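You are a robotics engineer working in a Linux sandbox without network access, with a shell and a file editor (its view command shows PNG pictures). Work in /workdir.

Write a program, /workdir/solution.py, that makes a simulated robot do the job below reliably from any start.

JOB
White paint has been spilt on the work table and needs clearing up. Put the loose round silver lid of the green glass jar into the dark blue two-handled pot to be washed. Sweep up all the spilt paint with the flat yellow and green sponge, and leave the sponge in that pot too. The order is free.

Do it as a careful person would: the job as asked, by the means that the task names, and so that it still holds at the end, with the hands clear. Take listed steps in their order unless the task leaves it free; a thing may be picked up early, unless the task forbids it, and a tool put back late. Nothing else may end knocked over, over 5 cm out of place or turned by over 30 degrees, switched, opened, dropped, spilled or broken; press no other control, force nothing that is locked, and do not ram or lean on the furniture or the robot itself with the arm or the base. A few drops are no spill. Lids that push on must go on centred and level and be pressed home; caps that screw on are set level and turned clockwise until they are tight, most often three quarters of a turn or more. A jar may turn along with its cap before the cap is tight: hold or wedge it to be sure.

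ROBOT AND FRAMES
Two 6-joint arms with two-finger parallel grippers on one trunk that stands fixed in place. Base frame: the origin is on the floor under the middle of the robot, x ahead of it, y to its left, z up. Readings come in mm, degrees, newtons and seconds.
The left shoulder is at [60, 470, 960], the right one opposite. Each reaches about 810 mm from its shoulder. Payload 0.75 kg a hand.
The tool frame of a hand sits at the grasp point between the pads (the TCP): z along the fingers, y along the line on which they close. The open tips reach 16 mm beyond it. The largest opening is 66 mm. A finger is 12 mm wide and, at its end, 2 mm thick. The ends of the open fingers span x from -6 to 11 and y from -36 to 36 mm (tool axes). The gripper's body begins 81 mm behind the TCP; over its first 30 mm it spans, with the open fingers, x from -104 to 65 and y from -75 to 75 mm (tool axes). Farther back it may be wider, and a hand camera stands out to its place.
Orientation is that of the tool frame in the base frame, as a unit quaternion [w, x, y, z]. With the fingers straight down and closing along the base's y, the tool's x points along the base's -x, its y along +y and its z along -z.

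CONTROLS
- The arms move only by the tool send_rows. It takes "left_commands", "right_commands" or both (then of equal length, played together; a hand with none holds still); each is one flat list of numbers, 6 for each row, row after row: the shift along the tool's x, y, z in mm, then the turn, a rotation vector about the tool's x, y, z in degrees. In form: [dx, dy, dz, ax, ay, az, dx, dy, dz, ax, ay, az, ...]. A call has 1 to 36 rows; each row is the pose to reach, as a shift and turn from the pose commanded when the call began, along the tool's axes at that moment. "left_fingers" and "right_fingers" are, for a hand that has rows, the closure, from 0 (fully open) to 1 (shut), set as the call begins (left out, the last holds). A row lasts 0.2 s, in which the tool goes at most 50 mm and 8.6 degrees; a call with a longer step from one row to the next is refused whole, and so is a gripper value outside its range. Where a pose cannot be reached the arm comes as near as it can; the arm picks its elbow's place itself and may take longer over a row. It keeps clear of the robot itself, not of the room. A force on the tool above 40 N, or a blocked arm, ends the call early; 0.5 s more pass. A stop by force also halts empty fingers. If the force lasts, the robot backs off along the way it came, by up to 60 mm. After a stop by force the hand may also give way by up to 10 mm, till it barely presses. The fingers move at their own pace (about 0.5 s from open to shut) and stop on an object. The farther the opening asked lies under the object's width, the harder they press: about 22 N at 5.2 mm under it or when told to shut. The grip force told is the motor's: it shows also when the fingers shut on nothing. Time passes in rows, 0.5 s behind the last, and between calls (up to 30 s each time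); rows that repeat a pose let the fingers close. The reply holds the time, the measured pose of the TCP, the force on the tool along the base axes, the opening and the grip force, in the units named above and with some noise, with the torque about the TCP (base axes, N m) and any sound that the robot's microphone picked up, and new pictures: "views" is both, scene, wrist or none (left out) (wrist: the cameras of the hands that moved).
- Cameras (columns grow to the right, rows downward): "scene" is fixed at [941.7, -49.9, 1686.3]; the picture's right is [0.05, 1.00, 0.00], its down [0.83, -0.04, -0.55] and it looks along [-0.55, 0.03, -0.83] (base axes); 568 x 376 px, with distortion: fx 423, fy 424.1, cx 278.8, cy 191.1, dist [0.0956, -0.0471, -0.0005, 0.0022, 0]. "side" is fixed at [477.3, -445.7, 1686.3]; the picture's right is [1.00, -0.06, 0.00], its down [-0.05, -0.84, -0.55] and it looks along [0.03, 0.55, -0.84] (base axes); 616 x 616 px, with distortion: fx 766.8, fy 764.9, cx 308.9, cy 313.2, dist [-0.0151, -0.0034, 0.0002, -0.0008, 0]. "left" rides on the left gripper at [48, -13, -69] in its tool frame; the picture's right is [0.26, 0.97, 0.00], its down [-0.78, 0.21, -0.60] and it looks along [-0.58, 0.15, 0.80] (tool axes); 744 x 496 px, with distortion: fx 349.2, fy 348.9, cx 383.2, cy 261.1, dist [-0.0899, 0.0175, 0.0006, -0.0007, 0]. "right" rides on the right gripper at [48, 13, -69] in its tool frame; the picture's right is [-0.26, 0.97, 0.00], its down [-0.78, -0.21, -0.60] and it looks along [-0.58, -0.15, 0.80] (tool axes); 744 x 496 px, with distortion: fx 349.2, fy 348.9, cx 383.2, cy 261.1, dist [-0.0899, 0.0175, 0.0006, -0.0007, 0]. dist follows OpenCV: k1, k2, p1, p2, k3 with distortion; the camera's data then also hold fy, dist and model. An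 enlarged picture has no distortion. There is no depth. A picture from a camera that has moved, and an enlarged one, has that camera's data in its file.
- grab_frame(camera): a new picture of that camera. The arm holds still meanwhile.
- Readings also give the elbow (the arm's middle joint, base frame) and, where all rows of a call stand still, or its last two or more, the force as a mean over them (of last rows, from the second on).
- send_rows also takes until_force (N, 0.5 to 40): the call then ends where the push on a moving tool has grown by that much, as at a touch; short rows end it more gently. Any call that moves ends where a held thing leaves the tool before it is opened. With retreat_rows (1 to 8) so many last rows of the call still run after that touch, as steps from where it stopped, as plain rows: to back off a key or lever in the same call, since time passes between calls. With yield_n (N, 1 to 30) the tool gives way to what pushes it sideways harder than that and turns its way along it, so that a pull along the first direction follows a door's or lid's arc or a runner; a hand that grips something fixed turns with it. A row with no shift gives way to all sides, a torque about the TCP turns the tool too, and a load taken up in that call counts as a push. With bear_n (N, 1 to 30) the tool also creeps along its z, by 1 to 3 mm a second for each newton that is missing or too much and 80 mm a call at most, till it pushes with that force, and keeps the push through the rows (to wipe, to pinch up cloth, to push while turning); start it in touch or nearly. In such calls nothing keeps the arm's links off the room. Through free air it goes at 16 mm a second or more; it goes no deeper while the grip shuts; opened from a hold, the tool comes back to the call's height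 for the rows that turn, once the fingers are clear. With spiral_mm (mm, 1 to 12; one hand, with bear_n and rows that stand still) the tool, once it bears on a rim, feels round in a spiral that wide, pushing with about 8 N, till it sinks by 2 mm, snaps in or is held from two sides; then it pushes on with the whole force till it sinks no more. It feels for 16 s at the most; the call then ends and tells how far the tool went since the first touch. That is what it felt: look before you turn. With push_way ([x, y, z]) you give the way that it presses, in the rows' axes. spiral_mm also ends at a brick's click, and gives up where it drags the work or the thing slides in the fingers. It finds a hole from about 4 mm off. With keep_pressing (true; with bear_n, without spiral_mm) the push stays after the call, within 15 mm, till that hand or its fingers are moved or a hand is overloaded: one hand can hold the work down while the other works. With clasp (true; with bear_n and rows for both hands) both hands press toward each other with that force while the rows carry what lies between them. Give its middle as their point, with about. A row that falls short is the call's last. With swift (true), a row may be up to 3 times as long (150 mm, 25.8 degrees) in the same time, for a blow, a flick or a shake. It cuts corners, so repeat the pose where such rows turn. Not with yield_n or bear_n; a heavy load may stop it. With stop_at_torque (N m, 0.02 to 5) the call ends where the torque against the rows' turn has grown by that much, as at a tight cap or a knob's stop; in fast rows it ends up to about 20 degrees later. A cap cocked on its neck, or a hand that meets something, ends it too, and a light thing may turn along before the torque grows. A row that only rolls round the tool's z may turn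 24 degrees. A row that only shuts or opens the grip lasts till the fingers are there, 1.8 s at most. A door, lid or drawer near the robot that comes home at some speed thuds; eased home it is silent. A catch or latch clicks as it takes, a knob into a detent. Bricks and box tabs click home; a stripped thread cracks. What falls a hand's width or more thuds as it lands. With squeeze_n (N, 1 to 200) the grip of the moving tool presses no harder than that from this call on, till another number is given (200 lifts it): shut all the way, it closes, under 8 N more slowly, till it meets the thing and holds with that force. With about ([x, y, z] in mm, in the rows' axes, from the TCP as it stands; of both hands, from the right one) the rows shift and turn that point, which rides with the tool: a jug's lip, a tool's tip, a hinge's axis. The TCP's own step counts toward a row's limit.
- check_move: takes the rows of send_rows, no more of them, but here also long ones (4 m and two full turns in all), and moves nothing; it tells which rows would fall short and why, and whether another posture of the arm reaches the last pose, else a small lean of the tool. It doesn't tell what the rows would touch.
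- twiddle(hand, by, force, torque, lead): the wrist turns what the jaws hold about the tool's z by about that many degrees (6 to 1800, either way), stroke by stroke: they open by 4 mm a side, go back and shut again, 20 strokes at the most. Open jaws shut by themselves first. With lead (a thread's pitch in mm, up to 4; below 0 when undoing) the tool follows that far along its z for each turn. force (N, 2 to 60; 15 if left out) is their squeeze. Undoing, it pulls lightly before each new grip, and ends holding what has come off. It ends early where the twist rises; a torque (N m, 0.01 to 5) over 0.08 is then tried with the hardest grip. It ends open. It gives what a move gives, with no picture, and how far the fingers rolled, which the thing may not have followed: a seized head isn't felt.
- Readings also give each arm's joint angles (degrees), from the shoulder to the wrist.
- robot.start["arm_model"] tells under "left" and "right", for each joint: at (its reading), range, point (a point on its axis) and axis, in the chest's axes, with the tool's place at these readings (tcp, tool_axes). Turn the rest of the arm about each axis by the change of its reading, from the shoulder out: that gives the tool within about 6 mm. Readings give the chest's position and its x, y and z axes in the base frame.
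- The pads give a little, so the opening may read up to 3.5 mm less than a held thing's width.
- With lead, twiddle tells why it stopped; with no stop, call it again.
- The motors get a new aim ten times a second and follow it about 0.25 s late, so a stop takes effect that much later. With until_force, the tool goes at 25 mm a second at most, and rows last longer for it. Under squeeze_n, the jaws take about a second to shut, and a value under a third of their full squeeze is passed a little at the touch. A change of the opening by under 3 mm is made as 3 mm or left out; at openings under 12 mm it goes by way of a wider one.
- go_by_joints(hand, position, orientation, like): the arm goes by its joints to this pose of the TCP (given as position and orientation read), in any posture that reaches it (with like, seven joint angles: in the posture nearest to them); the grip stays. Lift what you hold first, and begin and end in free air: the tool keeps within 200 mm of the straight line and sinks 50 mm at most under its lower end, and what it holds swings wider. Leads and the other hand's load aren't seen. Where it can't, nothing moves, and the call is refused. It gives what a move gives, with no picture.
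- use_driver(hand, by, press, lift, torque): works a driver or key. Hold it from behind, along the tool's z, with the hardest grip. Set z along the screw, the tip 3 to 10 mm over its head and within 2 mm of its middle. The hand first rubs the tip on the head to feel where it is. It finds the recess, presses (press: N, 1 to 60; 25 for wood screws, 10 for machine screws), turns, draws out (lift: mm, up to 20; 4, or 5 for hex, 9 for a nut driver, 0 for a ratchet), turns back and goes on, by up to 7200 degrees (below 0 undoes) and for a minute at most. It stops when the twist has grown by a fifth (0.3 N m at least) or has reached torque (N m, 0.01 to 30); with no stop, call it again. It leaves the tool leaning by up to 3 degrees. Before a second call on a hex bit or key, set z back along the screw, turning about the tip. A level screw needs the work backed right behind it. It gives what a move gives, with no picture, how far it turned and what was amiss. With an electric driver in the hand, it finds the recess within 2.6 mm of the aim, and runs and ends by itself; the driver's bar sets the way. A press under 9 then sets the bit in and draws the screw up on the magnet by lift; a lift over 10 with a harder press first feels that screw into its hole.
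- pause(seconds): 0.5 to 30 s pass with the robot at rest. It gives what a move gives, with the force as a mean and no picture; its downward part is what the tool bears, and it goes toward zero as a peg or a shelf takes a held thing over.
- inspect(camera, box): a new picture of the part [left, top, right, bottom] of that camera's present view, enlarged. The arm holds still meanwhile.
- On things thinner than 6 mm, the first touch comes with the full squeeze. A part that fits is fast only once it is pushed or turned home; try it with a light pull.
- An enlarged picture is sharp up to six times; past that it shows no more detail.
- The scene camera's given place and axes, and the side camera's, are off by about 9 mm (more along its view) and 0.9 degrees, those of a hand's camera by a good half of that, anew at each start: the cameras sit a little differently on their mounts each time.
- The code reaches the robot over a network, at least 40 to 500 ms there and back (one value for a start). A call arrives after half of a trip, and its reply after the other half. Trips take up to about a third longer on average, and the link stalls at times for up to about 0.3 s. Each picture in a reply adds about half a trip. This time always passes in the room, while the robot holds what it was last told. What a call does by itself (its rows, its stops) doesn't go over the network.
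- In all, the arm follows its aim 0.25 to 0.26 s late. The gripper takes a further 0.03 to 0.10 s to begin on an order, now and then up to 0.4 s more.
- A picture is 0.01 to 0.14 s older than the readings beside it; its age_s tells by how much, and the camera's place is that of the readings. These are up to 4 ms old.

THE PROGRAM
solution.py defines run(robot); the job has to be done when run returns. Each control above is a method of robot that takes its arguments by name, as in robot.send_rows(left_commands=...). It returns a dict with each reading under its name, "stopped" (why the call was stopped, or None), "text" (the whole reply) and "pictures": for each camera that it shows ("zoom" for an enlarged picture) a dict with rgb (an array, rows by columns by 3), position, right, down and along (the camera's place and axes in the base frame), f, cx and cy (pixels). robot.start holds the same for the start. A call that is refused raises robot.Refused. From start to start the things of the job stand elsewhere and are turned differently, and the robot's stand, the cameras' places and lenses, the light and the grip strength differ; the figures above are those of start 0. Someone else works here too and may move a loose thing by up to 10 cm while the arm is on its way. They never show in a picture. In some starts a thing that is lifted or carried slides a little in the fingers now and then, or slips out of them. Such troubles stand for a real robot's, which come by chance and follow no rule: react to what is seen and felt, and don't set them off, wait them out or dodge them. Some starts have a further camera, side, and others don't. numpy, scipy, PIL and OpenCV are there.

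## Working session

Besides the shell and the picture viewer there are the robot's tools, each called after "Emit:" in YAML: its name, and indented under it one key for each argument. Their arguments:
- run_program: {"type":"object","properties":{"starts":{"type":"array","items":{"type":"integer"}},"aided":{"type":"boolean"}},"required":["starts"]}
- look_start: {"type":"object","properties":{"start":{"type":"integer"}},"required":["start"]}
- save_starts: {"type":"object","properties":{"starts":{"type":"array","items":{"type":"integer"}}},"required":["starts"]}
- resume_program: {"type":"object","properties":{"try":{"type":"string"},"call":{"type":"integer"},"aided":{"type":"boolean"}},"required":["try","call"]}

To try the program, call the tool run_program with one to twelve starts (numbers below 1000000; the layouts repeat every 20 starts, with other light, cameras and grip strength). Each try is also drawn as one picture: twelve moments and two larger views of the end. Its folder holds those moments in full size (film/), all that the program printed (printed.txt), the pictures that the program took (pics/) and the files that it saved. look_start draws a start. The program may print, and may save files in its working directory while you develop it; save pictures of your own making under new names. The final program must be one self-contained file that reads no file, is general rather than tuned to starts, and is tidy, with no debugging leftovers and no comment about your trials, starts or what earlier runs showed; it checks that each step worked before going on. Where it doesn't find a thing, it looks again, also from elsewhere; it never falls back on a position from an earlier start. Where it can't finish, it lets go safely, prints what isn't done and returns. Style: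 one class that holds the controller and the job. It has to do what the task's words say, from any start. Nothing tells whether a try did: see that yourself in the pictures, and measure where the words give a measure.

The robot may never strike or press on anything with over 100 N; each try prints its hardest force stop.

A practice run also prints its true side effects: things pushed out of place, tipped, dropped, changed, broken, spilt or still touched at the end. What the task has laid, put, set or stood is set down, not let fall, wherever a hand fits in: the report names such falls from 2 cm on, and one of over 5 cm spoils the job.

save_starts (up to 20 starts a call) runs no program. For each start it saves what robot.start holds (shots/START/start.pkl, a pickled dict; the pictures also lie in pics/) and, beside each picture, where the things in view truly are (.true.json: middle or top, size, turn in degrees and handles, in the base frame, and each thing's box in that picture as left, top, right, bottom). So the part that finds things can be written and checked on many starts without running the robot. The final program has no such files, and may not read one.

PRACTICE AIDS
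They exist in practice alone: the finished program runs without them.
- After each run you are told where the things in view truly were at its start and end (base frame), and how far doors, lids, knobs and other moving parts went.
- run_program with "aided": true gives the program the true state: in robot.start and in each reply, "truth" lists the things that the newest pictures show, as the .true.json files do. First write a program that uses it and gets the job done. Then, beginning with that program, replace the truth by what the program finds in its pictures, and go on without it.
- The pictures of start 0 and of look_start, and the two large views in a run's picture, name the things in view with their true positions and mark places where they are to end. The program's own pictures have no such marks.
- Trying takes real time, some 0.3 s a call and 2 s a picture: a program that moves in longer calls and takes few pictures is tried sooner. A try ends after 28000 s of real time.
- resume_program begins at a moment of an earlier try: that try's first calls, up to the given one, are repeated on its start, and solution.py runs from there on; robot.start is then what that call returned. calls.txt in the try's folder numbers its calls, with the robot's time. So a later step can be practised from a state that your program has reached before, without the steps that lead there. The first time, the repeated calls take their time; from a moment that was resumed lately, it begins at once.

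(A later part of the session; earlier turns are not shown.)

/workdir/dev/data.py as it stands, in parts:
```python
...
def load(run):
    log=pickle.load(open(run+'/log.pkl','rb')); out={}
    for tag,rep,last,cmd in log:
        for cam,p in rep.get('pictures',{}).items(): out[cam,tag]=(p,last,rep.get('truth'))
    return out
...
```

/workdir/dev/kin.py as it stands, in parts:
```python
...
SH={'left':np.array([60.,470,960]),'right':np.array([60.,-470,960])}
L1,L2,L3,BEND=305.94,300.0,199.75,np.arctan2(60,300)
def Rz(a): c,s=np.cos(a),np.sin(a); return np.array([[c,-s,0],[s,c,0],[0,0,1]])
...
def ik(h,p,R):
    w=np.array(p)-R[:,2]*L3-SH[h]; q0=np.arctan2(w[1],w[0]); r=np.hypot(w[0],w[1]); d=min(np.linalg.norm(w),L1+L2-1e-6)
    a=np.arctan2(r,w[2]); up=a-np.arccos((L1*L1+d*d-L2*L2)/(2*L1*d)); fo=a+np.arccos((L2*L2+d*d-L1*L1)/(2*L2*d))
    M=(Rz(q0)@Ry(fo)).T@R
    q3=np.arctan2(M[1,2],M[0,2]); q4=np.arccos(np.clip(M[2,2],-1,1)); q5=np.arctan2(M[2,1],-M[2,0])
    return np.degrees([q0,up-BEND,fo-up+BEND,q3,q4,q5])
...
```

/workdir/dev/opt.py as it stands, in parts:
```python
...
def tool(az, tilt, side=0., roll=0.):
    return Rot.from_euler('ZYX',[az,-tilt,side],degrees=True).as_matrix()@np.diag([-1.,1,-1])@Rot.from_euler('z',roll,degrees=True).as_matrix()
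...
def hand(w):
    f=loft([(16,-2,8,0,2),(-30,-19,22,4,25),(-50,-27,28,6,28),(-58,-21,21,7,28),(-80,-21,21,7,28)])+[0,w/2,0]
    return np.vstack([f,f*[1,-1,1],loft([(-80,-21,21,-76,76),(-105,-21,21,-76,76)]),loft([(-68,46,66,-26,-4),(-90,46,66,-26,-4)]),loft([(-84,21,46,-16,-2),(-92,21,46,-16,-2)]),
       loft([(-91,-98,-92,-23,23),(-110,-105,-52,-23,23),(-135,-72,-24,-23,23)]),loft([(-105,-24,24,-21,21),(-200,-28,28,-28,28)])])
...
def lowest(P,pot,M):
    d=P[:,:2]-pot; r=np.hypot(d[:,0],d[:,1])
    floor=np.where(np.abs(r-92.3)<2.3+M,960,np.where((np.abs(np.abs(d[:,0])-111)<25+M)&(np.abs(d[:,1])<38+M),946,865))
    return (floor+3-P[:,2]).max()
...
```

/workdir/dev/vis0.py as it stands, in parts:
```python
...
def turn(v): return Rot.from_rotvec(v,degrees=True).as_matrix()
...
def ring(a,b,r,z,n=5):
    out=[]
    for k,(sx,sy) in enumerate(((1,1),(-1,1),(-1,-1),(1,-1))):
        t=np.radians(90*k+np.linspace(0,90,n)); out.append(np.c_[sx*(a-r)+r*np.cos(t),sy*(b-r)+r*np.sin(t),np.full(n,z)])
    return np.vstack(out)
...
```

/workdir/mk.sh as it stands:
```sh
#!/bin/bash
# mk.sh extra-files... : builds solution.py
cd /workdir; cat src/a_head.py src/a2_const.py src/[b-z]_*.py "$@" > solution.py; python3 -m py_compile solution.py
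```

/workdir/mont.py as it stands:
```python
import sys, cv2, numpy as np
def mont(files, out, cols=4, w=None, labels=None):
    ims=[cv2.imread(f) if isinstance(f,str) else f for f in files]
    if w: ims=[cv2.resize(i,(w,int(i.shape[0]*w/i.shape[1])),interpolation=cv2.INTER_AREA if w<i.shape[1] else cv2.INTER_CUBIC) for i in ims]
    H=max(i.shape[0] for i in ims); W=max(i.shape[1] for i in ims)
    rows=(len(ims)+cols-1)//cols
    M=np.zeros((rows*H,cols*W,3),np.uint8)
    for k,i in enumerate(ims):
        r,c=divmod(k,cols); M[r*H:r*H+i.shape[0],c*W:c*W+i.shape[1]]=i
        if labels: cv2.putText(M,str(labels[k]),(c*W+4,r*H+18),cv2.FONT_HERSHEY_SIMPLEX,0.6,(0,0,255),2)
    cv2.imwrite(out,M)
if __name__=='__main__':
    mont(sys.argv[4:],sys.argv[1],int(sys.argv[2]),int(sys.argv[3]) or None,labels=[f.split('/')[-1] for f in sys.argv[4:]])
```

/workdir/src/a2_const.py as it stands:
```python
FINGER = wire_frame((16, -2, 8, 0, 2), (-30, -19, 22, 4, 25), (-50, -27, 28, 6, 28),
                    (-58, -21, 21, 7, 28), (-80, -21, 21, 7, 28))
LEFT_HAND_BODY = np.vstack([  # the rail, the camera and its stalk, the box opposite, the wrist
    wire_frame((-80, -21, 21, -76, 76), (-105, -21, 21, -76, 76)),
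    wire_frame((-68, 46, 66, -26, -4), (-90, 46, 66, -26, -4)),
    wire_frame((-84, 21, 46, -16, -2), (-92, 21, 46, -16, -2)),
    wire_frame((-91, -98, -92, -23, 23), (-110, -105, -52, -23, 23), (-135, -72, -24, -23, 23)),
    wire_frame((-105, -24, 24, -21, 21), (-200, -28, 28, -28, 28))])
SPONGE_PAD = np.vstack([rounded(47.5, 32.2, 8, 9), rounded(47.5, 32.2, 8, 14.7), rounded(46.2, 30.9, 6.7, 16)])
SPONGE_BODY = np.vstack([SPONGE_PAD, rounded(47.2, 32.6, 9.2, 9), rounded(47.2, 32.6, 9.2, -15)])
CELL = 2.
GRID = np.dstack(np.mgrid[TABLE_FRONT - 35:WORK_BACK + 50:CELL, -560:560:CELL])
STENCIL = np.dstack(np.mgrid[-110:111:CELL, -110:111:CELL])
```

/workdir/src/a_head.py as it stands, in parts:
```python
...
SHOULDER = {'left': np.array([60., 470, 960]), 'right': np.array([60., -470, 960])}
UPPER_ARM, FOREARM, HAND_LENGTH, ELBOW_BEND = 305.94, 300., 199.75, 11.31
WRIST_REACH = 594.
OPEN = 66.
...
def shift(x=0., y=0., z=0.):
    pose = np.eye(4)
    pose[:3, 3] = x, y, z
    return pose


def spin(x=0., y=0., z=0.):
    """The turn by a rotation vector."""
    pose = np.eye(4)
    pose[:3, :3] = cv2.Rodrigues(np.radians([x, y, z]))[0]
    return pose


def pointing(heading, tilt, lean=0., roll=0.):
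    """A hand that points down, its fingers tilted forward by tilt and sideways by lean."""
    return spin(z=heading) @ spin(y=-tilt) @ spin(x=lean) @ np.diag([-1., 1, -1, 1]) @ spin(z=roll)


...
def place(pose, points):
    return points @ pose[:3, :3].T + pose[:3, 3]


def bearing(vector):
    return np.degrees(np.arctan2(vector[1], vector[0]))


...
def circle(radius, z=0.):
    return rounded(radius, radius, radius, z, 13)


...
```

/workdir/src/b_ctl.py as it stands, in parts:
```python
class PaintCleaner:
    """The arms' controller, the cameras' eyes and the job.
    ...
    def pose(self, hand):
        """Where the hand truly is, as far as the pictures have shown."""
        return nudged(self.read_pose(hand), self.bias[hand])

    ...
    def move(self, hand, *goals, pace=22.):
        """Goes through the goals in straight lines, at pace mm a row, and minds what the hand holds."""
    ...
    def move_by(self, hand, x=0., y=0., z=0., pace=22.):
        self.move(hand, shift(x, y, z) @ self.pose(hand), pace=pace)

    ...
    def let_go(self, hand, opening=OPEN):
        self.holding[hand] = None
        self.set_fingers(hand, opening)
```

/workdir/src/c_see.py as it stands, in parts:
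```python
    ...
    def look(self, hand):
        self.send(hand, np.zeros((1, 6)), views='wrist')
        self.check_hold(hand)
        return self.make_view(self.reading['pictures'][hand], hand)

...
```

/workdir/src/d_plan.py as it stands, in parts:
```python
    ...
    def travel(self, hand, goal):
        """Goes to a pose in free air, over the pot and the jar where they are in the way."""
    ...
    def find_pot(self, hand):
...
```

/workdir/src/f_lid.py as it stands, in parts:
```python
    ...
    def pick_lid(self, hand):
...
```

```bash
cd /workdir; for s in 0 5 7 9 14; do echo == $s; cut -c1-170 runs/013_start$s/dbg.txt | grep -v match | tail -n +3; done; python3 mont.py view/a.png 3 500 $(for s in 0 5 14; do ls runs/013_start$s/v*.jpg | tail -3; done)
```

```text
== 0
    9 l to [ 553.  258. 1078.  -24.   10.    0.] e [ 3.  -0.2  0.3] 1.0 Fz -13.2 w 65.9 0.1
   13 l to [569. 211. 994. -28.  10.   0.] e [ 0.6  0.8 -0.1] 0.4 Fz 3.0 w 65.9 0.0
      fit v03 [589.3 184.9 875.    0.    0.    0. ] d [1.3 2.9 0. ] bias [-4.4  1.6 -2.2] q 1.00
   17 l to [571. 195. 928. -28.  30.   0.] e [-1.9 -1.4  5. ] 0.6 Fz -0.4 w 65.9 0.1
      fit v04 [589.5 186.1 875.    0.    0.    0. ] d [ 1.5 -1.9  0. ] bias [-0.6  2.  -2. ] q 1.00
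   22 l to [586. 188. 880. -28.  30.   0.] e [-0.4 -0.2 -1.9] 0.3 Fz 2.3 w 65.9 0.0
   23 l send 0 w 56.6 22.4
   25 l to [588. 187. 908. -28.  30.  -0.] e [-0.7 -0.1 -0.8] 0.2 Fz -8.8 w 56.6 21.5
   30 l to [ 540.   96. 1089.  -39.   30.    0.] e [-0.3  0.  -1.3] 0.4 Fz -11.9 w 56.6 21.5
      fit v05 [655.7  14.5 960.    0.    0.    0. ] d [121.7 -43.5   0. ] bias [-44.5  -0.8 -38. ] q 0.16
   33 l to [ 512.  119. 1124.  -39.   30.    0.] e [-0.5 -0.5  2.8] 0.5 Fz 8.3 w 56.6 21.9
      fit v06 [608.   28.8 960.    0.    0.    0. ] d [ 34.  -11.2   0. ] bias [-4.8  2.  -2.4] q 0.59
   37 l to [ 542.  101. 1089.  -38.   30.    0.] e [ 1.   0.7 -4.5] 0.6 Fz -12.3 w 56.6 22.1
      fit v08 [675.6   5.  960.    0.    0.    0. ] d [141.6 -57.    0. ] bias [-17.7  -2.6 -32.3] q 0.26
   40 l to [ 519.  120. 1129.  -38.   28.    0.] e [-0.6  0.8  1.8] 0.6 Fz -8.5 w 56.6 22.0
      fit v09 [606.6  53.7 960.    0.    0.    0. ] d [56.6 -0.3  0. ] bias [-1.1  2.1 -1.6] q 0.02
   44 l to [ 538.   93. 1086.  -39.   32.    0.] e [ 0.   0.7 -0.6] 1.0 Fz 5.3 w 56.6 22.3
      fit v11 [529.1  35.9 960.    0.    0.    0. ] d [ -2.9 -16.1   0. ] bias [ 2.4 -1.  -3.1] q 0.10
   48 l to [ 514.  113. 1124.  -39.   30.    0.] e [-2.1  1.2  0.1] 0.4 Fz 12.9 w 56.6 22.4
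      fit v12 [707.3 -18.4 960.    0.    0.    0. ] d [161.3 -70.4   0. ] bias [-145.   -12.8  -44. ] q 0.06
== 5
   10 l to [ 568.  300. 1060.  -20.    8.    0.] e [ 1.6 -1.7  1.4] 0.9 Fz -14.3 w 66.0 0.0
   15 l to [571. 248. 974. -25.   8.  -0.] e [2.9 2.  1.3] 0.7 Fz 7.0 w 66.0 0.1
      fit v03 [586.  232.1 875.    0.    0.    0. ] d [0.  4.1 0. ] bias [-4.3  1.4 -1.4] q 1.00
   19 l to [567. 241. 928. -24.  30.   0.] e [-1.9 -0.6  0.8] 0.2 Fz 0.5 w 66.0 0.0
      fit v04 [588.9 237.5 875.    0.    0.    0. ] d [ 2.9 -0.5  0. ] bias [-1.3  1.  -1. ] q 1.00
   24 l to [586. 239. 880. -24.  30.   0.] e [-0.8  0.7 -0.7] 0.6 Fz 1.8 w 66.0 0.0
   26 l send 0 w 56.6 32.6
   28 l to [586. 240. 909. -24.  30.  -0.] e [-0.6  0.2 -1.1] 0.4 Fz -8.2 w 56.6 32.9
   33 l to [ 586.  134. 1070.  -34.   32.   -0.] e [-0.2  0.6  9.7] 0.9 Fz 11.0 w 56.6 32.8
      fit v05 [781.   43.9 960.    0.    0.    0. ] d [ -3.  -12.1   0. ] bias [5.3 2.2 2.2] q 0.84
   38 l to [ 768.   52. 1010.  -31.   59.    0.] e [-46.3  26.6 -35. ] 1.8 Fz -1.3 w 56.6 32.6
   42 l send None w 56.6 33.1 left hand out of reach, approached as far as the arm can: row 7 (row 7: joint 2 at its end (1 is at the should
   42 l to [768.  52. 945. -31.  59.   0.] e [-40.7  23.1  -0.9] 1.1 Fz 2.1 w 56.6 33.1
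   45 l send 66 w 66.0 0.1
   48 l to [ 728.   75. 1014.  -31.   58.    0.] e [-9.3  7.8 -5.4] 0.6 Fz -3.2 w 66.0 0.0
== 7
   11 l to [ 561.  296. 1076.  -21.    8.   -0.] e [ 2.4 -0.2  1.6] 0.7 Fz -13.0 w 65.9 0.1
   15 l to [570. 254. 990. -24.   8.  -0.] e [-0.2  0.7 -0.6] 0.5 Fz 4.4 w 65.9 0.0
      fit v03 [588.9 230.8 875.    0.    0.    0. ] d [ 0.9 -5.2  0. ] bias [-3.2 -2.5  0.6] q 1.00
   18 l to [584. 233. 932. -24.  10.   0.] e [ 1.1 -0.2  2.6] 0.4 Fz 6.4 w 65.9 0.0
      fit v04 [589.5 229.5 875.    0.    0.    0. ] d [-2.5 -0.5  0. ] bias [-1.8 -2.6  0.7] q 1.00
   22 l to [590. 229. 880. -24.  10.   0.] e [-1.3 -1.  -0.2] 0.2 Fz 6.3 w 65.9 0.1
   23 l send 0 w 56.6 32.9
   25 l to [589. 228. 909. -24.  10.  -0.] e [ 0.7 -0.5  0.3] 0.1 Fz -6.0 w 56.6 33.1
   30 l send None w 56.6 32.8 stops so far: 1, the hardest at 40 N stopped in row 18 (left hand): the force on the tool passed its limit at 40 N (the readings are from af
   30 l to [ 596.  139. 1075.  -33.   36.    0.] e [-5.7  1.9 10.2] 5.5 Fz 21.0 w 56.6 32.8
== 9
    9 l to [ 566.  296. 1068.  -21.    8.    0.] e [0.7 1.2 0. ] 0.9 Fz -14.1 w 66.0 0.2
   12 l to [567. 252. 982. -25.   8.   0.] e [ 0.9 -0.4 -1.3] 0.4 Fz 6.6 w 66.0 0.0
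      fit v03 [585.1 226.8 875.    0.    0.    0. ] d [3.1 2.8 0. ] bias [-5.4 -1.9  2.3] q 1.00
   15 l to [580. 229. 932. -25.  10.   0.] e [-0.5  0.3  2.6] 0.3 Fz 4.9 w 66.0 0.1
      fit v04 [587.6 227.2 875.    0.    0.    0. ] d [-0.4  3.2  0. ] bias [-3.8 -1.4  2.3] q 1.00
   19 l to [588. 227. 880. -25.  10.   0.] e [0.9 0.2 3.5] 0.4 Fz 4.4 w 66.0 0.1
   21 l to [588. 227. 880. -25.  10.   0.] e [-0.1  1.  -3.2] 0.5 Fz 0.7 w 66.0 0.1
   22 l send 0 w 56.5 30.8
   24 l to [588. 227. 906. -24.  10.  -0.] e [ 2.9 -0.6  1. ] 0.2 Fz -8.4 w 56.5 31.1
   28 l to [ 580.  133. 1077.  -35.   32.    0.] e [-2.6  0.2 -4. ] 0.7 Fz 12.6 w 55.9 29.4
      fit v05 [647.3  65.7 960.    0.    0.    0. ] d [ 5.3 -4.3  0. ] bias [-6.2 -2.   2.2] q 0.62
   32 l to [ 635.   74. 1010.  -35.   38.    0.] e [-3.8  3.3 -3.6] 0.5 Fz 4.0 w 55.9 28.7
   35 l send None w 55.9 29.1 stops so far: 1, the hardest at 40 N stopped in row 9 (left hand): the force on the tool passed its limit at 40 N (the readings are from aft
   35 l to [635.  74. 945. -35.  38.   0.] e [-1.6  0.7  5.3] 1.0 Fz -3.3 w 55.9 29.1
== 14
   13 l to [ 555.  298. 1073.  -20.    8.    0.] e [-3.8  0.3  2.8] 0.6 Fz -6.9 w 66.0 0.0
   17 l to [565. 256. 988. -24.   8.   0.] e [ 0.9  0.1 -2.3] 0.4 Fz 4.1 w 66.0 0.1
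      fit v03 [587.5 229.9 875.    0.    0.    0. ] d [ 1.5 -0.1  0. ] bias [-3.9 -3.7  2.2] q 1.00
   20 l to [583. 232. 932. -24.  10.   0.] e [ 0.4 -0.4 -2.7] 0.4 Fz -0.6 w 66.0 0.1
      fit v04 [588.8 228.4 875.    0.    0.    0. ] d [-3.2  0.4  0. ] bias [-2.5 -3.5  2.3] q 1.00
   25 l to [590. 228. 880. -24.  10.   0.] e [0.2 0.3 3.2] 0.4 Fz 6.7 w 66.0 0.1
   26 l to [590. 228. 880. -24.  10.   0.] e [-0.5 -0.6 -1.3] 0.2 Fz 4.8 w 66.0 0.0
   28 l send 0 w 56.6 33.2
   30 l to [588. 228. 908. -24.  10.  -1.] e [-0.8  0.6 -2.3] 0.4 Fz -6.9 w 56.6 33.3
   34 l to [ 573.  138. 1078.  -34.   32.    0.] e [-1.3  0.5 -1.6] 0.3 Fz 12.7 w 56.6 32.8
      fit v05 [685.   86.4 960.    0.    0.    0. ] d [-117.    84.4    0. ] bias [20.7  6.6 19. ] q 0.66
   39 l to [ 672.   94. 1010.  -32.   47.    0.] e [ 0.6 -1.5  0.8] 0.1 Fz 4.3 w 56.6 33.0
   42 l to [672.  94. 975. -32.  47.   0.] e [ 2.5 -0.9 32.3] 3.2 Fz 14.7 w 56.6 32.6
   44 l send 66 w 66.0 0.2
   45 l to [ 675.   93. 1077.  -30.   50.   -1.] e [  0.   0. -70.] 0.0 Fz 15.2 w 66.0 0.0
```

View /workdir/view/a.png

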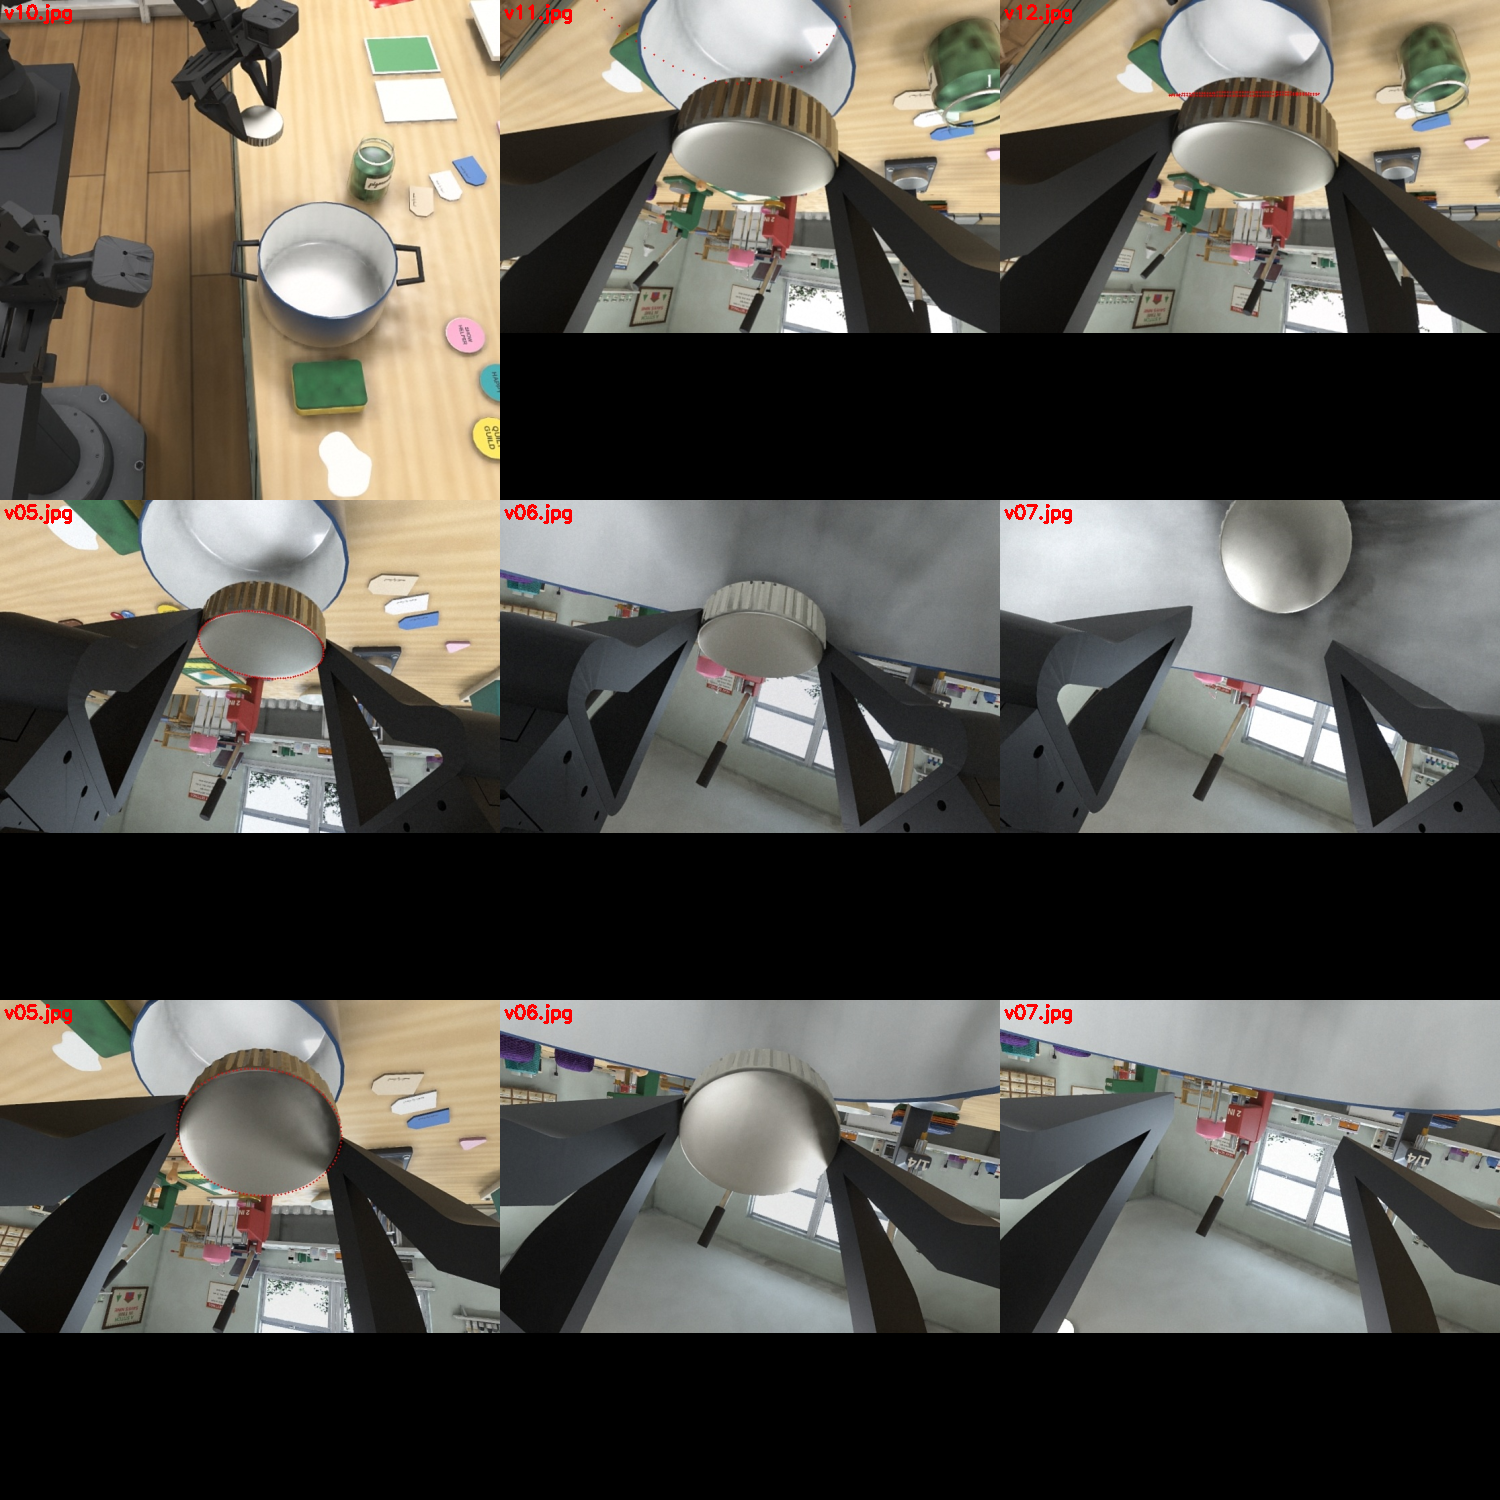

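```bash
cd /workdir; sed -i 's/^WRIST_REACH = 594./WRIST_REACH = 588./' src/a_head.py; cat > dev/x1.py <<'E'
def run(robot):
    c=PaintCleaner(robot); h='left'
    k=int(robot.start['pictures']['scene']['f'])
    c.PICK,z,t=[(5,950,58),(40,950,42),(5,965,58),(40,965,42)][{421:0,400:1,498:2,483:3}.get(k,0)]
    c.find_pot(h); held=c.pick_lid(h)
    az=bearing(c.pot[:3,3]-SHOULDER[h])
    G=shift(*c.pot[:2,3],z)@spin(z=az)@shift(-15 if t<50 else 28)@pointing(0,t)
    c.travel(h,shift(z=1010-z)@G); c.move(h,G,pace=8.); c.look(h)
    T=[t for t in c.reading['truth'] if t['name']=='jar lid'][0]
    L=c.pose(h)@held; print('pick',c.PICK,'tilt',t,'lid centre z',place(L,np.array([0,0,-7.5]))[2].round(),'lowest',place(L,circle(29,-15))[:,2].min().round(),T['centre'],T['foot_top_z'],T['tilt'])
    c.let_go(h); c.look(h); c.move_by(h,z=60)
E
./mk.sh dev/x1.py dev/dbg.py; python3 -c "
import pickle
print([(s,int(pickle.load(open('shots/%d/start.pkl'%s,'rb'))['pictures']['scene']['f'])) for s in (5,9,14,17)])"
```

```text
[(5, 421), (9, 400), (14, 498), (17, 483)]
```

Emit:
run_program:
  starts: [5,9,14,17]
  aided: true

```text
start 5: the program ran to its end; ended at 47 s after 19 calls; force stops 0; side effects: jar/cap was dropped, not set down; jar lid was let fall 8 cm into its place; picture: runs/014_start5/film.png
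truly, at the start (base frame, mm): jar lid middle [590.0, 230.0, 867.0], turned 90.0 degrees; enamel dye pot middle [655.0, 70.0, 910.0], turned -180.0 degrees; sponge middle [600.0, -90.0, 876.0]
truly, at the end (base frame, mm): jar lid middle [692.0, 31.0, 871.0], turned 79.0 degrees; enamel dye pot middle [656.0, 69.0, 910.0], turned 180.0 degrees; sponge middle [600.0, -90.0, 876.0]; badge blank middle [810.0, -20.0, 863.0], turned -90.0 degrees; badge blank middle [840.0, -95.0, 863.0], turned -90.0 degrees; plywood hang tag middle [800.0, 229.0, 862.0], turned -101.0 degrees; badge blank middle [810.0, -170.0, 863.0], turned -90.0 degrees; pattern weight middle [950.0, 60.0, 880.0], turned -144.0 degrees; plywood hang tag middle [850.0, 259.0, 862.0], turned -79.0 degrees; plywood hang tag middle [900.0, 289.0, 862.0], turned -75.0 degrees; pattern weight middle [1025.0, 80.0, 880.0], turned 2.0 degrees; coat button middle [800.0, -285.0, 862.0], turned 142.0 degrees; coat button middle [835.0, -285.0, 862.0], turned -48.0 degrees; badge press ram middle [1048.0, -100.0, 972.0], slid to -0.0 (shut 0.0, open 42.0); hole punch ram middle [1038.0, 230.0, 989.0], slid to -0.0 (shut 0.0, open 42.0); coat button middle [800.0, -320.0, 862.0], turned 56.0 degrees
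truly, parts that move: badge press ram slides from 0 (shut) to 42 (open) mm: -0 at the start, -0 to -0 on the way, -0 at the end; hole punch ram slides from 0 (shut) to 42 (open) mm: -0 at the start, -0 to -0 on the way, -0 at the end
pick 5 tilt 58 lid centre z 952.0 lowest 924.0 [673.0, 44.0, 958.0] [924.0, 992.0] 51

start 9: the program crashed; ended at 29 s after 13 calls; force stops 1, the hardest at 40 N; side effects: jar/cap is still touched; picture: runs/014_start9/film.png
truly, at the start (base frame, mm): jar lid middle [590.0, 230.0, 867.0], turned 90.0 degrees; enamel dye pot middle [655.0, 70.0, 910.0], turned -180.0 degrees; sponge middle [642.0, -82.0, 876.0]
truly, at the end (base frame, mm): jar lid middle [643.0, 76.0, 991.0], turned 79.0 degrees; enamel dye pot middle [655.0, 70.0, 910.0], turned -180.0 degrees; sponge middle [642.0, -82.0, 876.0]; badge blank middle [810.0, -20.0, 863.0], turned -90.0 degrees; plywood hang tag middle [800.0, 229.0, 862.0], turned -101.0 degrees; pigment jar middle [717.0, 352.0, 914.0], turned -158.0 degrees; badge blank middle [840.0, -95.0, 863.0], turned -90.0 degrees; plywood hang tag middle [850.0, 259.0, 862.0], turned -79.0 degrees; badge blank middle [810.0, -170.0, 863.0], turned -90.0 degrees; pattern weight middle [950.0, 60.0, 880.0], turned -144.0 degrees; plywood hang tag middle [900.0, 289.0, 862.0], turned -75.0 degrees; pattern weight middle [1025.0, 80.0, 880.0], turned 2.0 degrees; coat button middle [800.0, -285.0, 862.0], turned 142.0 degrees; hole punch ram middle [1038.0, 230.0, 989.0], slid to -0.0 (shut 0.0, open 42.0); coat button middle [835.0, -285.0, 862.0], turned -48.0 degrees; hole punch lever middle [1030.0, 230.0, 1133.0], turned to -0.0 degrees (shut 0.0, open 43.0)
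truly, parts that move: hole punch ram slides from 0 (shut) to 42 (open) mm: -0 at the start, -0 to -0 on the way, -0 at the end; hole punch lever turns from 0 (shut) to 43 (open) degrees: -0 at the start, -0 to -0 on the way, -0 at the end
Traceback (most recent call last):
  File "solution.py", line 689, in run
    try: _run(robot)
         ~~~~^^^^^^^
  File "solution.py", line 641, in run
    c.travel(h,shift(z=1010-z)@G); c.move(h,G,pace=8.); c.look(h)
    ~~~~~~~~^^^^^^^^^^^^^^^^^^^^^
  File "solution.py", line 557, in travel
    return self.move(hand, *[shift(z=max(0, height - pose[2, 3])) @ pose for pose in (start, goal)], goal)
           ~~~~~~~~~^^^^^^^^^^^^^^^^^^^^^^^^^^^^^^^^^^^^^^^^^^^^^^^^^^^^^^^^^^^^^^^^^^^^^^^^^^^^^^^^^^^^^^
  File "solution.py", line 653, in <lambda>
    orig=getattr(PaintCleaner,name); setattr(PaintCleaner,name,lambda s,*a,**k: f(orig,s,*a,**k))
                                                                                ~^^^^^^^^^^^^^^^
  File "solution.py", line 659, in _
    try: return o(s,h,*g,**k)
                ~^^^^^^^^^^^^
  File "solution.py", line 297, in move
    complete = self.send(hand, rows + rows[-1:] * 2)
  File "solution.py", line 653, in <lambda>
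    orig=getattr(PaintCleaner,name); setattr(PaintCleaner,name,lambda s,*a,**k: f(orig,s,*a,**k))
                                                                                ~^^^^^^^^^^^^^^^
  File "solution.py", line 665, in _
    try: return o(s,h,rows,closure,**k)
                ~^^^^^^^^^^^^^^^^^^^^^^
  File "solution.py", line 281, in send
    raise RuntimeError(stopped)
RuntimeError: stopped in row 23 (left hand): the force on the tool passed its limit at 40 N (the readings are from after the stop); the commanded pose is now the measured one

start 14: the program crashed; ended at 36 s after 14 calls; force stops 1, the hardest at 40 N; side effects: jar/cap is still touched; picture: runs/014_start14/film.png
truly, at the start (base frame, mm): jar lid middle [590.0, 230.0, 867.0], turned 90.0 degrees; enamel dye pot middle [655.0, 70.0, 910.0], turned -180.0 degrees; sponge middle [573.0, -84.0, 876.0]
truly, at the end (base frame, mm): jar lid middle [685.0, 54.0, 1028.0], turned 69.0 degrees; enamel dye pot middle [655.0, 70.0, 910.0], turned -180.0 degrees; sponge middle [573.0, -84.0, 876.0]; badge blank middle [810.0, -20.0, 863.0], turned -90.0 degrees; plywood hang tag middle [800.0, 229.0, 862.0], turned -101.0 degrees; badge blank middle [840.0, -95.0, 863.0], turned -90.0 degrees; badge blank middle [810.0, -170.0, 863.0], turned -90.0 degrees; plywood hang tag middle [850.0, 259.0, 862.0], turned -79.0 degrees; pattern weight middle [950.0, 60.0, 880.0], turned -144.0 degrees; plywood hang tag middle [900.0, 289.0, 862.0], turned -75.0 degrees; pattern weight middle [1025.0, 80.0, 880.0], turned 2.0 degrees; hole punch ram middle [1038.0, 230.0, 989.0], slid to -0.0 (shut 0.0, open 42.0); hole punch lever middle [1030.0, 230.0, 1133.0], turned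 to -0.0 degrees (shut 0.0, open 43.0); coat button middle [800.0, -285.0, 862.0], turned 142.0 degrees; badge press ram middle [1048.0, -100.0, 972.0], slid to -0.0 (shut 0.0, open 42.0); coat button middle [835.0, -285.0, 862.0], turned -48.0 degrees
truly, parts that move: hole punch ram slides from 0 (shut) to 42 (open) mm: -0 at the start, -0 to -0 on the way, -0 at the end; hole punch lever turns from 0 (shut) to 43 (open) degrees: -0 at the start, -0 to -0 on the way, -0 at the end; badge press ram slides from 0 (shut) to 42 (open) mm: -0 at the start, -0 to -0 on the way, -0 at the end
Traceback (most recent call last):
  File "solution.py", line 689, in run
    try: _run(robot)
         ~~~~^^^^^^^
  File "solution.py", line 641, in run
    c.travel(h,shift(z=1010-z)@G); c.move(h,G,pace=8.); c.look(h)
    ~~~~~~~~^^^^^^^^^^^^^^^^^^^^^
  File "solution.py", line 557, in travel
    return self.move(hand, *[shift(z=max(0, height - pose[2, 3])) @ pose for pose in (start, goal)], goal)
           ~~~~~~~~~^^^^^^^^^^^^^^^^^^^^^^^^^^^^^^^^^^^^^^^^^^^^^^^^^^^^^^^^^^^^^^^^^^^^^^^^^^^^^^^^^^^^^^
  File "solution.py", line 653, in <lambda>
    orig=getattr(PaintCleaner,name); setattr(PaintCleaner,name,lambda s,*a,**k: f(orig,s,*a,**k))
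                                                                                ~^^^^^^^^^^^^^^^
  File "solution.py", line 659, in _
    try: return o(s,h,*g,**k)
                ~^^^^^^^^^^^^
  File "solution.py", line 297, in move
    complete = self.send(hand, rows + rows[-1:] * 2)
  File "solution.py", line 653, in <lambda>
    orig=getattr(PaintCleaner,name); setattr(PaintCleaner,name,lambda s,*a,**k: f(orig,s,*a,**k))
                                                                                ~^^^^^^^^^^^^^^^
  File "solution.py", line 665, in _
    try: return o(s,h,rows,closure,**k)
                ~^^^^^^^^^^^^^^^^^^^^^^
  File "solution.py", line 281, in send
    raise RuntimeError(stopped)
RuntimeError: stopped in row 25 (left hand): the force on the tool passed its limit at 40 N (the readings are from after the stop); the commanded pose is now the measured one

start 17: the program ran to its end; ended at 37 s after 18 calls; force stops 0; side effects: jar/cap was dropped, not set down; jar lid was let fall 6 cm into its place; picture: runs/014_start17/film.png
truly, at the start (base frame, mm): jar lid middle [590.0, 230.0, 867.0], turned 90.0 degrees; enamel dye pot middle [655.0, 70.0, 910.0], turned -180.0 degrees; sponge middle [600.0, -90.0, 876.0]
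truly, at the end (base frame, mm): jar lid middle [645.0, 77.0, 871.0], turned 79.0 degrees; enamel dye pot middle [655.0, 70.0, 910.0], turned 180.0 degrees; sponge middle [600.0, -90.0, 876.0]; badge blank middle [810.0, -20.0, 863.0], turned -90.0 degrees; plywood hang tag middle [800.0, 229.0, 862.0], turned -101.0 degrees; pigment jar middle [616.0, 357.0, 914.0], turned -148.0 degrees; badge blank middle [840.0, -95.0, 863.0], turned -90.0 degrees; badge blank middle [810.0, -170.0, 863.0], turned -90.0 degrees; pattern weight middle [950.0, 60.0, 880.0], turned -144.0 degrees; pattern weight middle [1025.0, 80.0, 880.0], turned 2.0 degrees; hole punch ram middle [1038.0, 230.0, 989.0], slid to -0.0 (shut 0.0, open 42.0); coat button middle [800.0, -285.0, 862.0], turned 142.0 degrees; hole punch lever middle [1030.0, 230.0, 1133.0], turned to -0.0 degrees (shut 0.0, open 43.0); coat button middle [835.0, -285.0, 862.0], turned -48.0 degrees
truly, parts that move: hole punch ram slides from 0 (shut) to 42 (open) mm: -0 at the start, -0 to -0 on the way, -0 at the end; hole punch lever turns from 0 (shut) to 43 (open) degrees: -0 at the start, -0 to -0 on the way, -0 at the end; badge press ram slides from 0 (shut) to 42 (open) mm: -0 at the start, -0 to -0 on the way, -0 at the end
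pick 40 tilt 42 lid centre z 954.0 lowest 946.0 [644.0, 78.0, 954.0] [946.0, 963.0] 2
```

```bash
cd /workdir; cat > dev/opt3.py <<'E'
import sys; sys.argv=['']; exec(open('dev/opt.py').read().split("if __name__")[0])
BOX=np.vstack([ring(47.5,32.5,8,z,3) for z in (-16,16)])
def held(al,gx,gy,flip):
    z=np.array([-np.cos(np.radians(al)),-np.sin(np.radians(al)),0]); y=np.array([0,0,flip*1.]); G=np.c_[np.cross(y,z),y,z]
    return (BOX-[gx,gy,0])@G+[3,0,16]
def best(D,name,S,w,rad,rolls,lean=(0,1),M=4,RM=588,rest=871):
    az=np.radians(-34); pot=SH['left'][:2]+D*np.array([np.cos(az),np.sin(az)]); H=hand(w)
    def z(x):
        R=tool(*x[2:]); xy=pot+(Rz(az)@[x[0],x[1],0])[:2]; return np.r_[xy,max(lowest(H@R.T+[*xy,0],pot,M),864-(S@R[2]).min())],R
    def f(x):
        p,R=z(x); Q=S@R.T+p
        return Q[:,2].mean()+8*max(0,np.linalg.norm(p-R[:,2]*L3-SH['left'])-RM)+8*max(0,np.hypot(*(Q[:,:2]-pot).T).max()-80)+300*max(0,lean[0]-abs(R[2,1]),abs(R[2,1])-lean[1])
    r=differential_evolution(f,[rad,(-50,50),(-80,10),(5,70),(-40,40),rolls],seed=1,popsize=18,maxiter=130,tol=1e-6,polish=False)
    x=r.x; p,R=z(x); Q=S@R.T+p
    print(D,name,'c %.0f fall %.0f gap %.0f lean %.0f'%(r.fun,r.fun-rest,Q[:,2].min()-864,np.degrees(np.arcsin(R[2,1]))),'tcp',x[:2].round(),'z %.0f'%p[2],x[2:].round(),'c',(Rz(az).T@np.r_[Q.mean(0)[:2]-pot,0])[:2].round(),'q5 %.0f'%ik('left',p,R)[5],flush=True)
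LID=np.array([[3,0,12.]])
if sys.stdin.read().strip()=='lid':
  for D in (680,700,717,741):
    best(D,'lid out',LID,62,(-60,0),(-30,30)); best(D,'lid in',LID,62,(0,55),(-30,30)); best(D,'lid flip',LID,62,(-60,50),(150,210))
else:
  for D in (700,717,741):
    for al in (40,60):
      best(D,'stand %d'%al,held(al,28,15,-1),44,(-60,30),(-40,40),(0,.1),rest=896.5)
      best(D,'lean %d'%al,held(al,28,15,-1),44,(-60,30),(-60,60),(.5,1),rest=880)
E
(echo lid | python3 dev/opt3.py > /tmp/o1) & (echo sp | python3 dev/opt3.py > /tmp/o2); wait; cat /tmp/o1 /tmp/o2
```

```text
680 lid out c 917 fall 46 gap 53 lean 6 tcp [-18.   8.] z 929 [-55.  25.  13. -13.] c [-15.   9.] q5 3
680 lid in c 874 fall 3 gap 10 lean 0 tcp [54. -7.] z 885 [-38.  49.  -2.   2.] c [61. -8.] q5 15
680 lid flip c 894 fall 23 gap 30 lean -0 tcp [-8. -0.] z 903 [-38.  29.   3. 175.] c [1. 0.] q5 178
700 lid out c 922 fall 51 gap 58 lean -13 tcp [-14. -17.] z 933 [-35.  35.  -4. -17.] c [ -9. -19.] q5 -13
700 lid in c 894 fall 23 gap 30 lean 22 tcp [41. 24.] z 904 [-44.  51.  16.  15.] c [49. 27.] q5 7
700 lid flip c 905 fall 34 gap 41 lean 0 tcp [ 1. -0.] z 913 [-65.  34.  19. 154.] c [10. -0.] q5 180
717 lid out c 929 fall 58 gap 65 lean -14 tcp [-14. -22.] z 940 [-15.  37. -19.   1.] c [ -9. -24.] q5 -9
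717 lid in c 921 fall 50 gap 57 lean -14 tcp [ 45. -15.] z 929 [-27.  62.  -7. -12.] c [ 54. -16.] q5 -14
717 lid flip c 917 fall 46 gap 53 lean 0 tcp [7. 0.] z 923 [-55.  44.  16. 165.] c [18.  0.] q5 178
741 lid out c 940 fall 69 gap 76 lean -12 tcp [-19. -20.] z 950 [-30.  48. -13.  -5.] c [-12. -22.] q5 6
741 lid in c 942 fall 71 gap 78 lean -0 tcp [25. 10.] z 949 [-38.  66.   5.  -2.] c [34. 10.] q5 -5
741 lid flip c 936 fall 65 gap 72 lean 1 tcp [ 2. -2.] z 941 [-14.  53. -16. 190.] c [14. -2.] q5 180
700 stand 40 c 912 fall 15 gap 0 lean 0 tcp [-27.   3.] z 954 [-55.  40.  -6.   7.] c [-7. -9.] q5 45
700 lean 40 c 914 fall 34 gap 0 lean 38 tcp [-2. -7.] z 948 [-80.  25.  33.  59.] c [29.  8.] q5 90
700 stand 60 c 914 fall 18 gap 0 lean -0 tcp [-15.   7.] z 956 [-51.  53.  -8.   6.] c [ 5. -3.] q5 60
700 lean 60 c 911 fall 31 gap 0 lean 38 tcp [-4. -3.] z 943 [-78.  30.  26.  58.] c [24. 17.] q5 94
717 stand 40 c 912 fall 15 gap 0 lean -0 tcp [-26.  -7.] z 954 [ -9.  35. -20.  26.] c [ -3. -10.] q5 12
717 lean 40 c 914 fall 34 gap 0 lean -30 tcp [ -2. -10.] z 951 [-22.  47.  -8. -36.] c [ 28. -16.] q5 -47
717 stand 60 c 914 fall 18 gap 0 lean 0 tcp [-16.   5.] z 956 [-43.  53. -11.   8.] c [ 5. -4.] q5 50
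717 lean 60 c 916 fall 36 gap 0 lean -40 tcp [3. 1.] z 952 [-12.  45. -16. -46.] c [ 28. -16.] q5 -62
741 stand 40 c 913 fall 16 gap 0 lean -0 tcp [-35.   1.] z 954 [-17.  41. -12.  14.] c [-10.   1.] q5 3
741 lean 40 c 926 fall 46 gap 12 lean 30 tcp [-13.  18.] z 961 [-46.  49.  15.  27.] c [18. 29.] q5 26
741 stand 60 c 914 fall 18 gap 0 lean -0 tcp [-17.   2.] z 956 [-21.  51. -19.  15.] c [ 6. -2.] q5 26
741 lean 60 c 923 fall 43 gap 5 lean 30 tcp [-12.  18.] z 961 [-24.  51.  -2.  42.] c [10. 33.] q5 30
```

```bash
cd /workdir; python3 - <<'E'
s=open('dev/opt3.py').read(); a=s.index("if sys.stdin")
s=s[:a].replace("+300*max(0,lean[0]","+max(0,abs(ik('left',p,R)[5])-170)+300*max(0,lean[0]")+'''
LID=circle=np.c_[ring(29,29,29,0,4)[:,:2],np.zeros(16)]@turn([0,35,0]).T*0+[3,0,12.]
if sys.stdin.read().strip()=='lid':
  for D in (660,680,705):
   for M in (4,8):
    best(D,'M%d in'%M,LID,62,(0,48),(-30,30),M=M); best(D,'M%d flip'%M,LID,62,(-60,48),(150,210),M=M)
else:
  for D in (660,680,705):
    for al,gx in ((55,28),(55,5)):
      best(D,'stand0 %d %d'%(al,gx),held(al,gx,15,-1),42,(-60,40),(-40,40),(0,.1),rest=896.5,M=6)
      best(D,'standF %d %d'%(al,gx),held(al,gx,15,1),42,(-60,40),(140,220),(0,.1),rest=896.5,M=6)
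'''
open('dev/opt4.py','w').write(s)
E
(echo lid | python3 dev/opt4.py > /tmp/o1) & (echo sp | python3 dev/opt4.py > /tmp/o2); wait; cat /tmp/o1 /tmp/o2
python3 - <<'E'
import json,numpy as np
for s in range(20):
    T={}
    for cam in ('scene','side'):
        t=json.load(open('/workdir/shots/%d/pics/000_%s.true.json'%(s,cam))); t=t if isinstance(t,list) else t.get('things',t)
        T.update({x['name']:x for x in t})
    p=T['enamel dye pot']; c=np.array(p['centre'][:2])
    print(s,c,round(p['yaw']),round(np.hypot(*(c-[60,470]))),'sp',T['sponge']['centre'][:2],'lid',T['jar lid']['centre'][:2],'jar',T.get('pigment jar',{}).get('centre',[0,0])[:2])
E
```

```text
660 M4 in c 874 fall 3 gap 10 lean -0 tcp [39. -0.] z 886 [-39.  36.   3.  -4.] c [43. -0.] q5 0
660 M4 flip c 886 fall 15 gap 22 lean 5 tcp [ -1. -16.] z 895 [-71.  25.   8. 152.] c [  7. -18.] q5 -169
660 M8 in c 881 fall 10 gap 17 lean 12 tcp [25. 24.] z 892 [-16.  33.  -2.  26.] c [28. 26.] q5 4
660 M8 flip c 888 fall 17 gap 24 lean -0 tcp [-7.  1.] z 898 [-60.  22.   7. 163.] c [-0.  0.] q5 -170
680 M4 in c 884 fall 13 gap 20 lean 18 tcp [28. 28.] z 895 [-24.  42.   7.  20.] c [33. 32.] q5 -4
680 M4 flip c 895 fall 24 gap 31 lean 0 tcp [-7.  1.] z 904 [-41.  29.  -1. 181.] c [ 1. -0.] q5 -169
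680 M8 in c 885 fall 14 gap 21 lean 20 tcp [38. 27.] z 896 [-46.  41.  21.   7.] c [44. 31.] q5 -2
680 M8 flip c 898 fall 27 gap 34 lean -0 tcp [ 1. -0.] z 906 [-51.  32.   5. 172.] c [10. -1.] q5 -170
705 M4 in c 900 fall 29 gap 36 lean 21 tcp [37. 29.] z 909 [-59.  48.  30.   1.] c [45. 32.] q5 -3
705 M4 flip c 909 fall 38 gap 45 lean 0 tcp [ 3. -0.] z 916 [-18.  39. -14. 197.] c [13. -1.] q5 -170
705 M8 in c 916 fall 45 gap 52 lean 4 tcp [34. 16.] z 926 [-62.  47.  25. -16.] c [41. 17.] q5 -2
705 M8 flip c 913 fall 42 gap 49 lean -0 tcp [10. -1.] z 920 [-28.  43.  -8. 189.] c [21. -2.] q5 -170
660 stand0 55 28 c 913 fall 17 gap 0 lean -0 tcp [-18.   8.] z 955 [-68.  51.   5.  -4.] c [ 3. -2.] q5 65
660 standF 55 28 c 912 fall 15 gap 0 lean 0 tcp [11. -6.] z 946 [-66.  55.   7. 175.] c [ 38. -18.] q5 -115
660 stand0 55 5 c 917 fall 20 gap 0 lean -0 tcp [-14.  10.] z 940 [-63.  36. -10.  13.] c [ 0. -4.] q5 61
660 standF 55 5 c 913 fall 17 gap 0 lean 0 tcp [13.  7.] z 928 [-72.  46.  23. 160.] c [41.  3.] q5 -152
680 stand0 55 28 c 913 fall 17 gap 0 lean -0 tcp [-17.   9.] z 955 [-35.  46. -24.  22.] c [ 3. -3.] q5 65
680 standF 55 28 c 912 fall 15 gap 0 lean 0 tcp [-2.  3.] z 946 [-44.  55.   7. 175.] c [27.  1.] q5 -168
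680 stand0 55 5 c 917 fall 20 gap 0 lean 0 tcp [-18.   4.] z 940 [-67.  37.   8. -11.] c [ 1. -2.] q5 32
680 standF 55 5 c 913 fall 17 gap 0 lean 0 tcp [12.  0.] z 928 [-68.  46.  21. 161.] c [41. -3.] q5 -162
705 stand0 55 28 c 913 fall 17 gap 0 lean 0 tcp [-19.   4.] z 955 [-18.  48. -20.  18.] c [ 4. -0.] q5 29
705 standF 55 28 c 912 fall 15 gap 0 lean 0 tcp [ 7. -9.] z 946 [  5.  45. -36. 211.] c [ 36. -13.] q5 -161
705 stand0 55 5 c 917 fall 20 gap 0 lean -0 tcp [-17.   0.] z 940 [ -0.  31. -23.  33.] c [ 3. -2.] q5 8
705 standF 55 5 c 913 fall 17 gap 0 lean 0 tcp [ 9. -8.] z 928 [-73.  48.  17. 165.] c [ 36. -17.] q5 -144
0 [611.  17.] 174 713 sp [600.0, -140.0] lid [590.0, 180.0] jar [0, 0]
1 [655.  70.] -180 717 sp [632.0, -85.0] lid [590.0, 230.0] jar [0, 0]
2 [643.  54.] 1 716 sp [600.0, -90.0] lid [590.0, 230.0] jar [0, 0]
3 [655. 120.] -180 690 sp [586.0, -32.0] lid [590.0, 280.0] jar [0, 0]
4 [636.  70.] 2 701 sp [600.0, -90.0] lid [590.0, 230.0] jar [0, 0]
5 [655.  70.] -180 717 sp [600.0, -90.0] lid [590.0, 230.0] jar [0, 0]
6 [655.  70.] -180 717 sp [638.0, -85.0] lid [590.0, 230.0] jar [0, 0]
7 [682.  67.] -178 741 sp [600.0, -90.0] lid [590.0, 230.0] jar [0, 0]
8 [639.  71.] -174 703 sp [600.0, -90.0] lid [590.0, 230.0] jar [0, 0]
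9 [655.  70.] -180 717 sp [642.0, -82.0] lid [590.0, 230.0] jar [0, 0]
10 [634.   4.] 0 739 sp [641.0, -144.0] lid [590.0, 180.0] jar [0, 0]
11 [655.  70.] -180 717 sp [600.0, -90.0] lid [590.0, 230.0] jar [0, 0]
12 [644.  73.] -4 706 sp [595.0, -82.0] lid [590.0, 230.0] jar [0, 0]
13 [655.  70.] -180 717 sp [661.0, -83.0] lid [590.0, 230.0] jar [0, 0]
14 [655.  70.] -180 717 sp [573.0, -84.0] lid [590.0, 230.0] jar [0, 0]
15 [655.  70.] -180 717 sp [613.0, -88.0] lid [590.0, 230.0] jar [0, 0]
16 [655.  70.] -180 717 sp [594.0, -79.0] lid [590.0, 230.0] jar [0, 0]
17 [655.  70.] -180 717 sp [600.0, -90.0] lid [590.0, 230.0] jar [0, 0]
18 [655.  70.] -180 717 sp [600.0, -90.0] lid [590.0, 230.0] jar [0, 0]
19 [668.  73.] -7 726 sp [600.0, -90.0] lid [590.0, 230.0] jar [0, 0]
```

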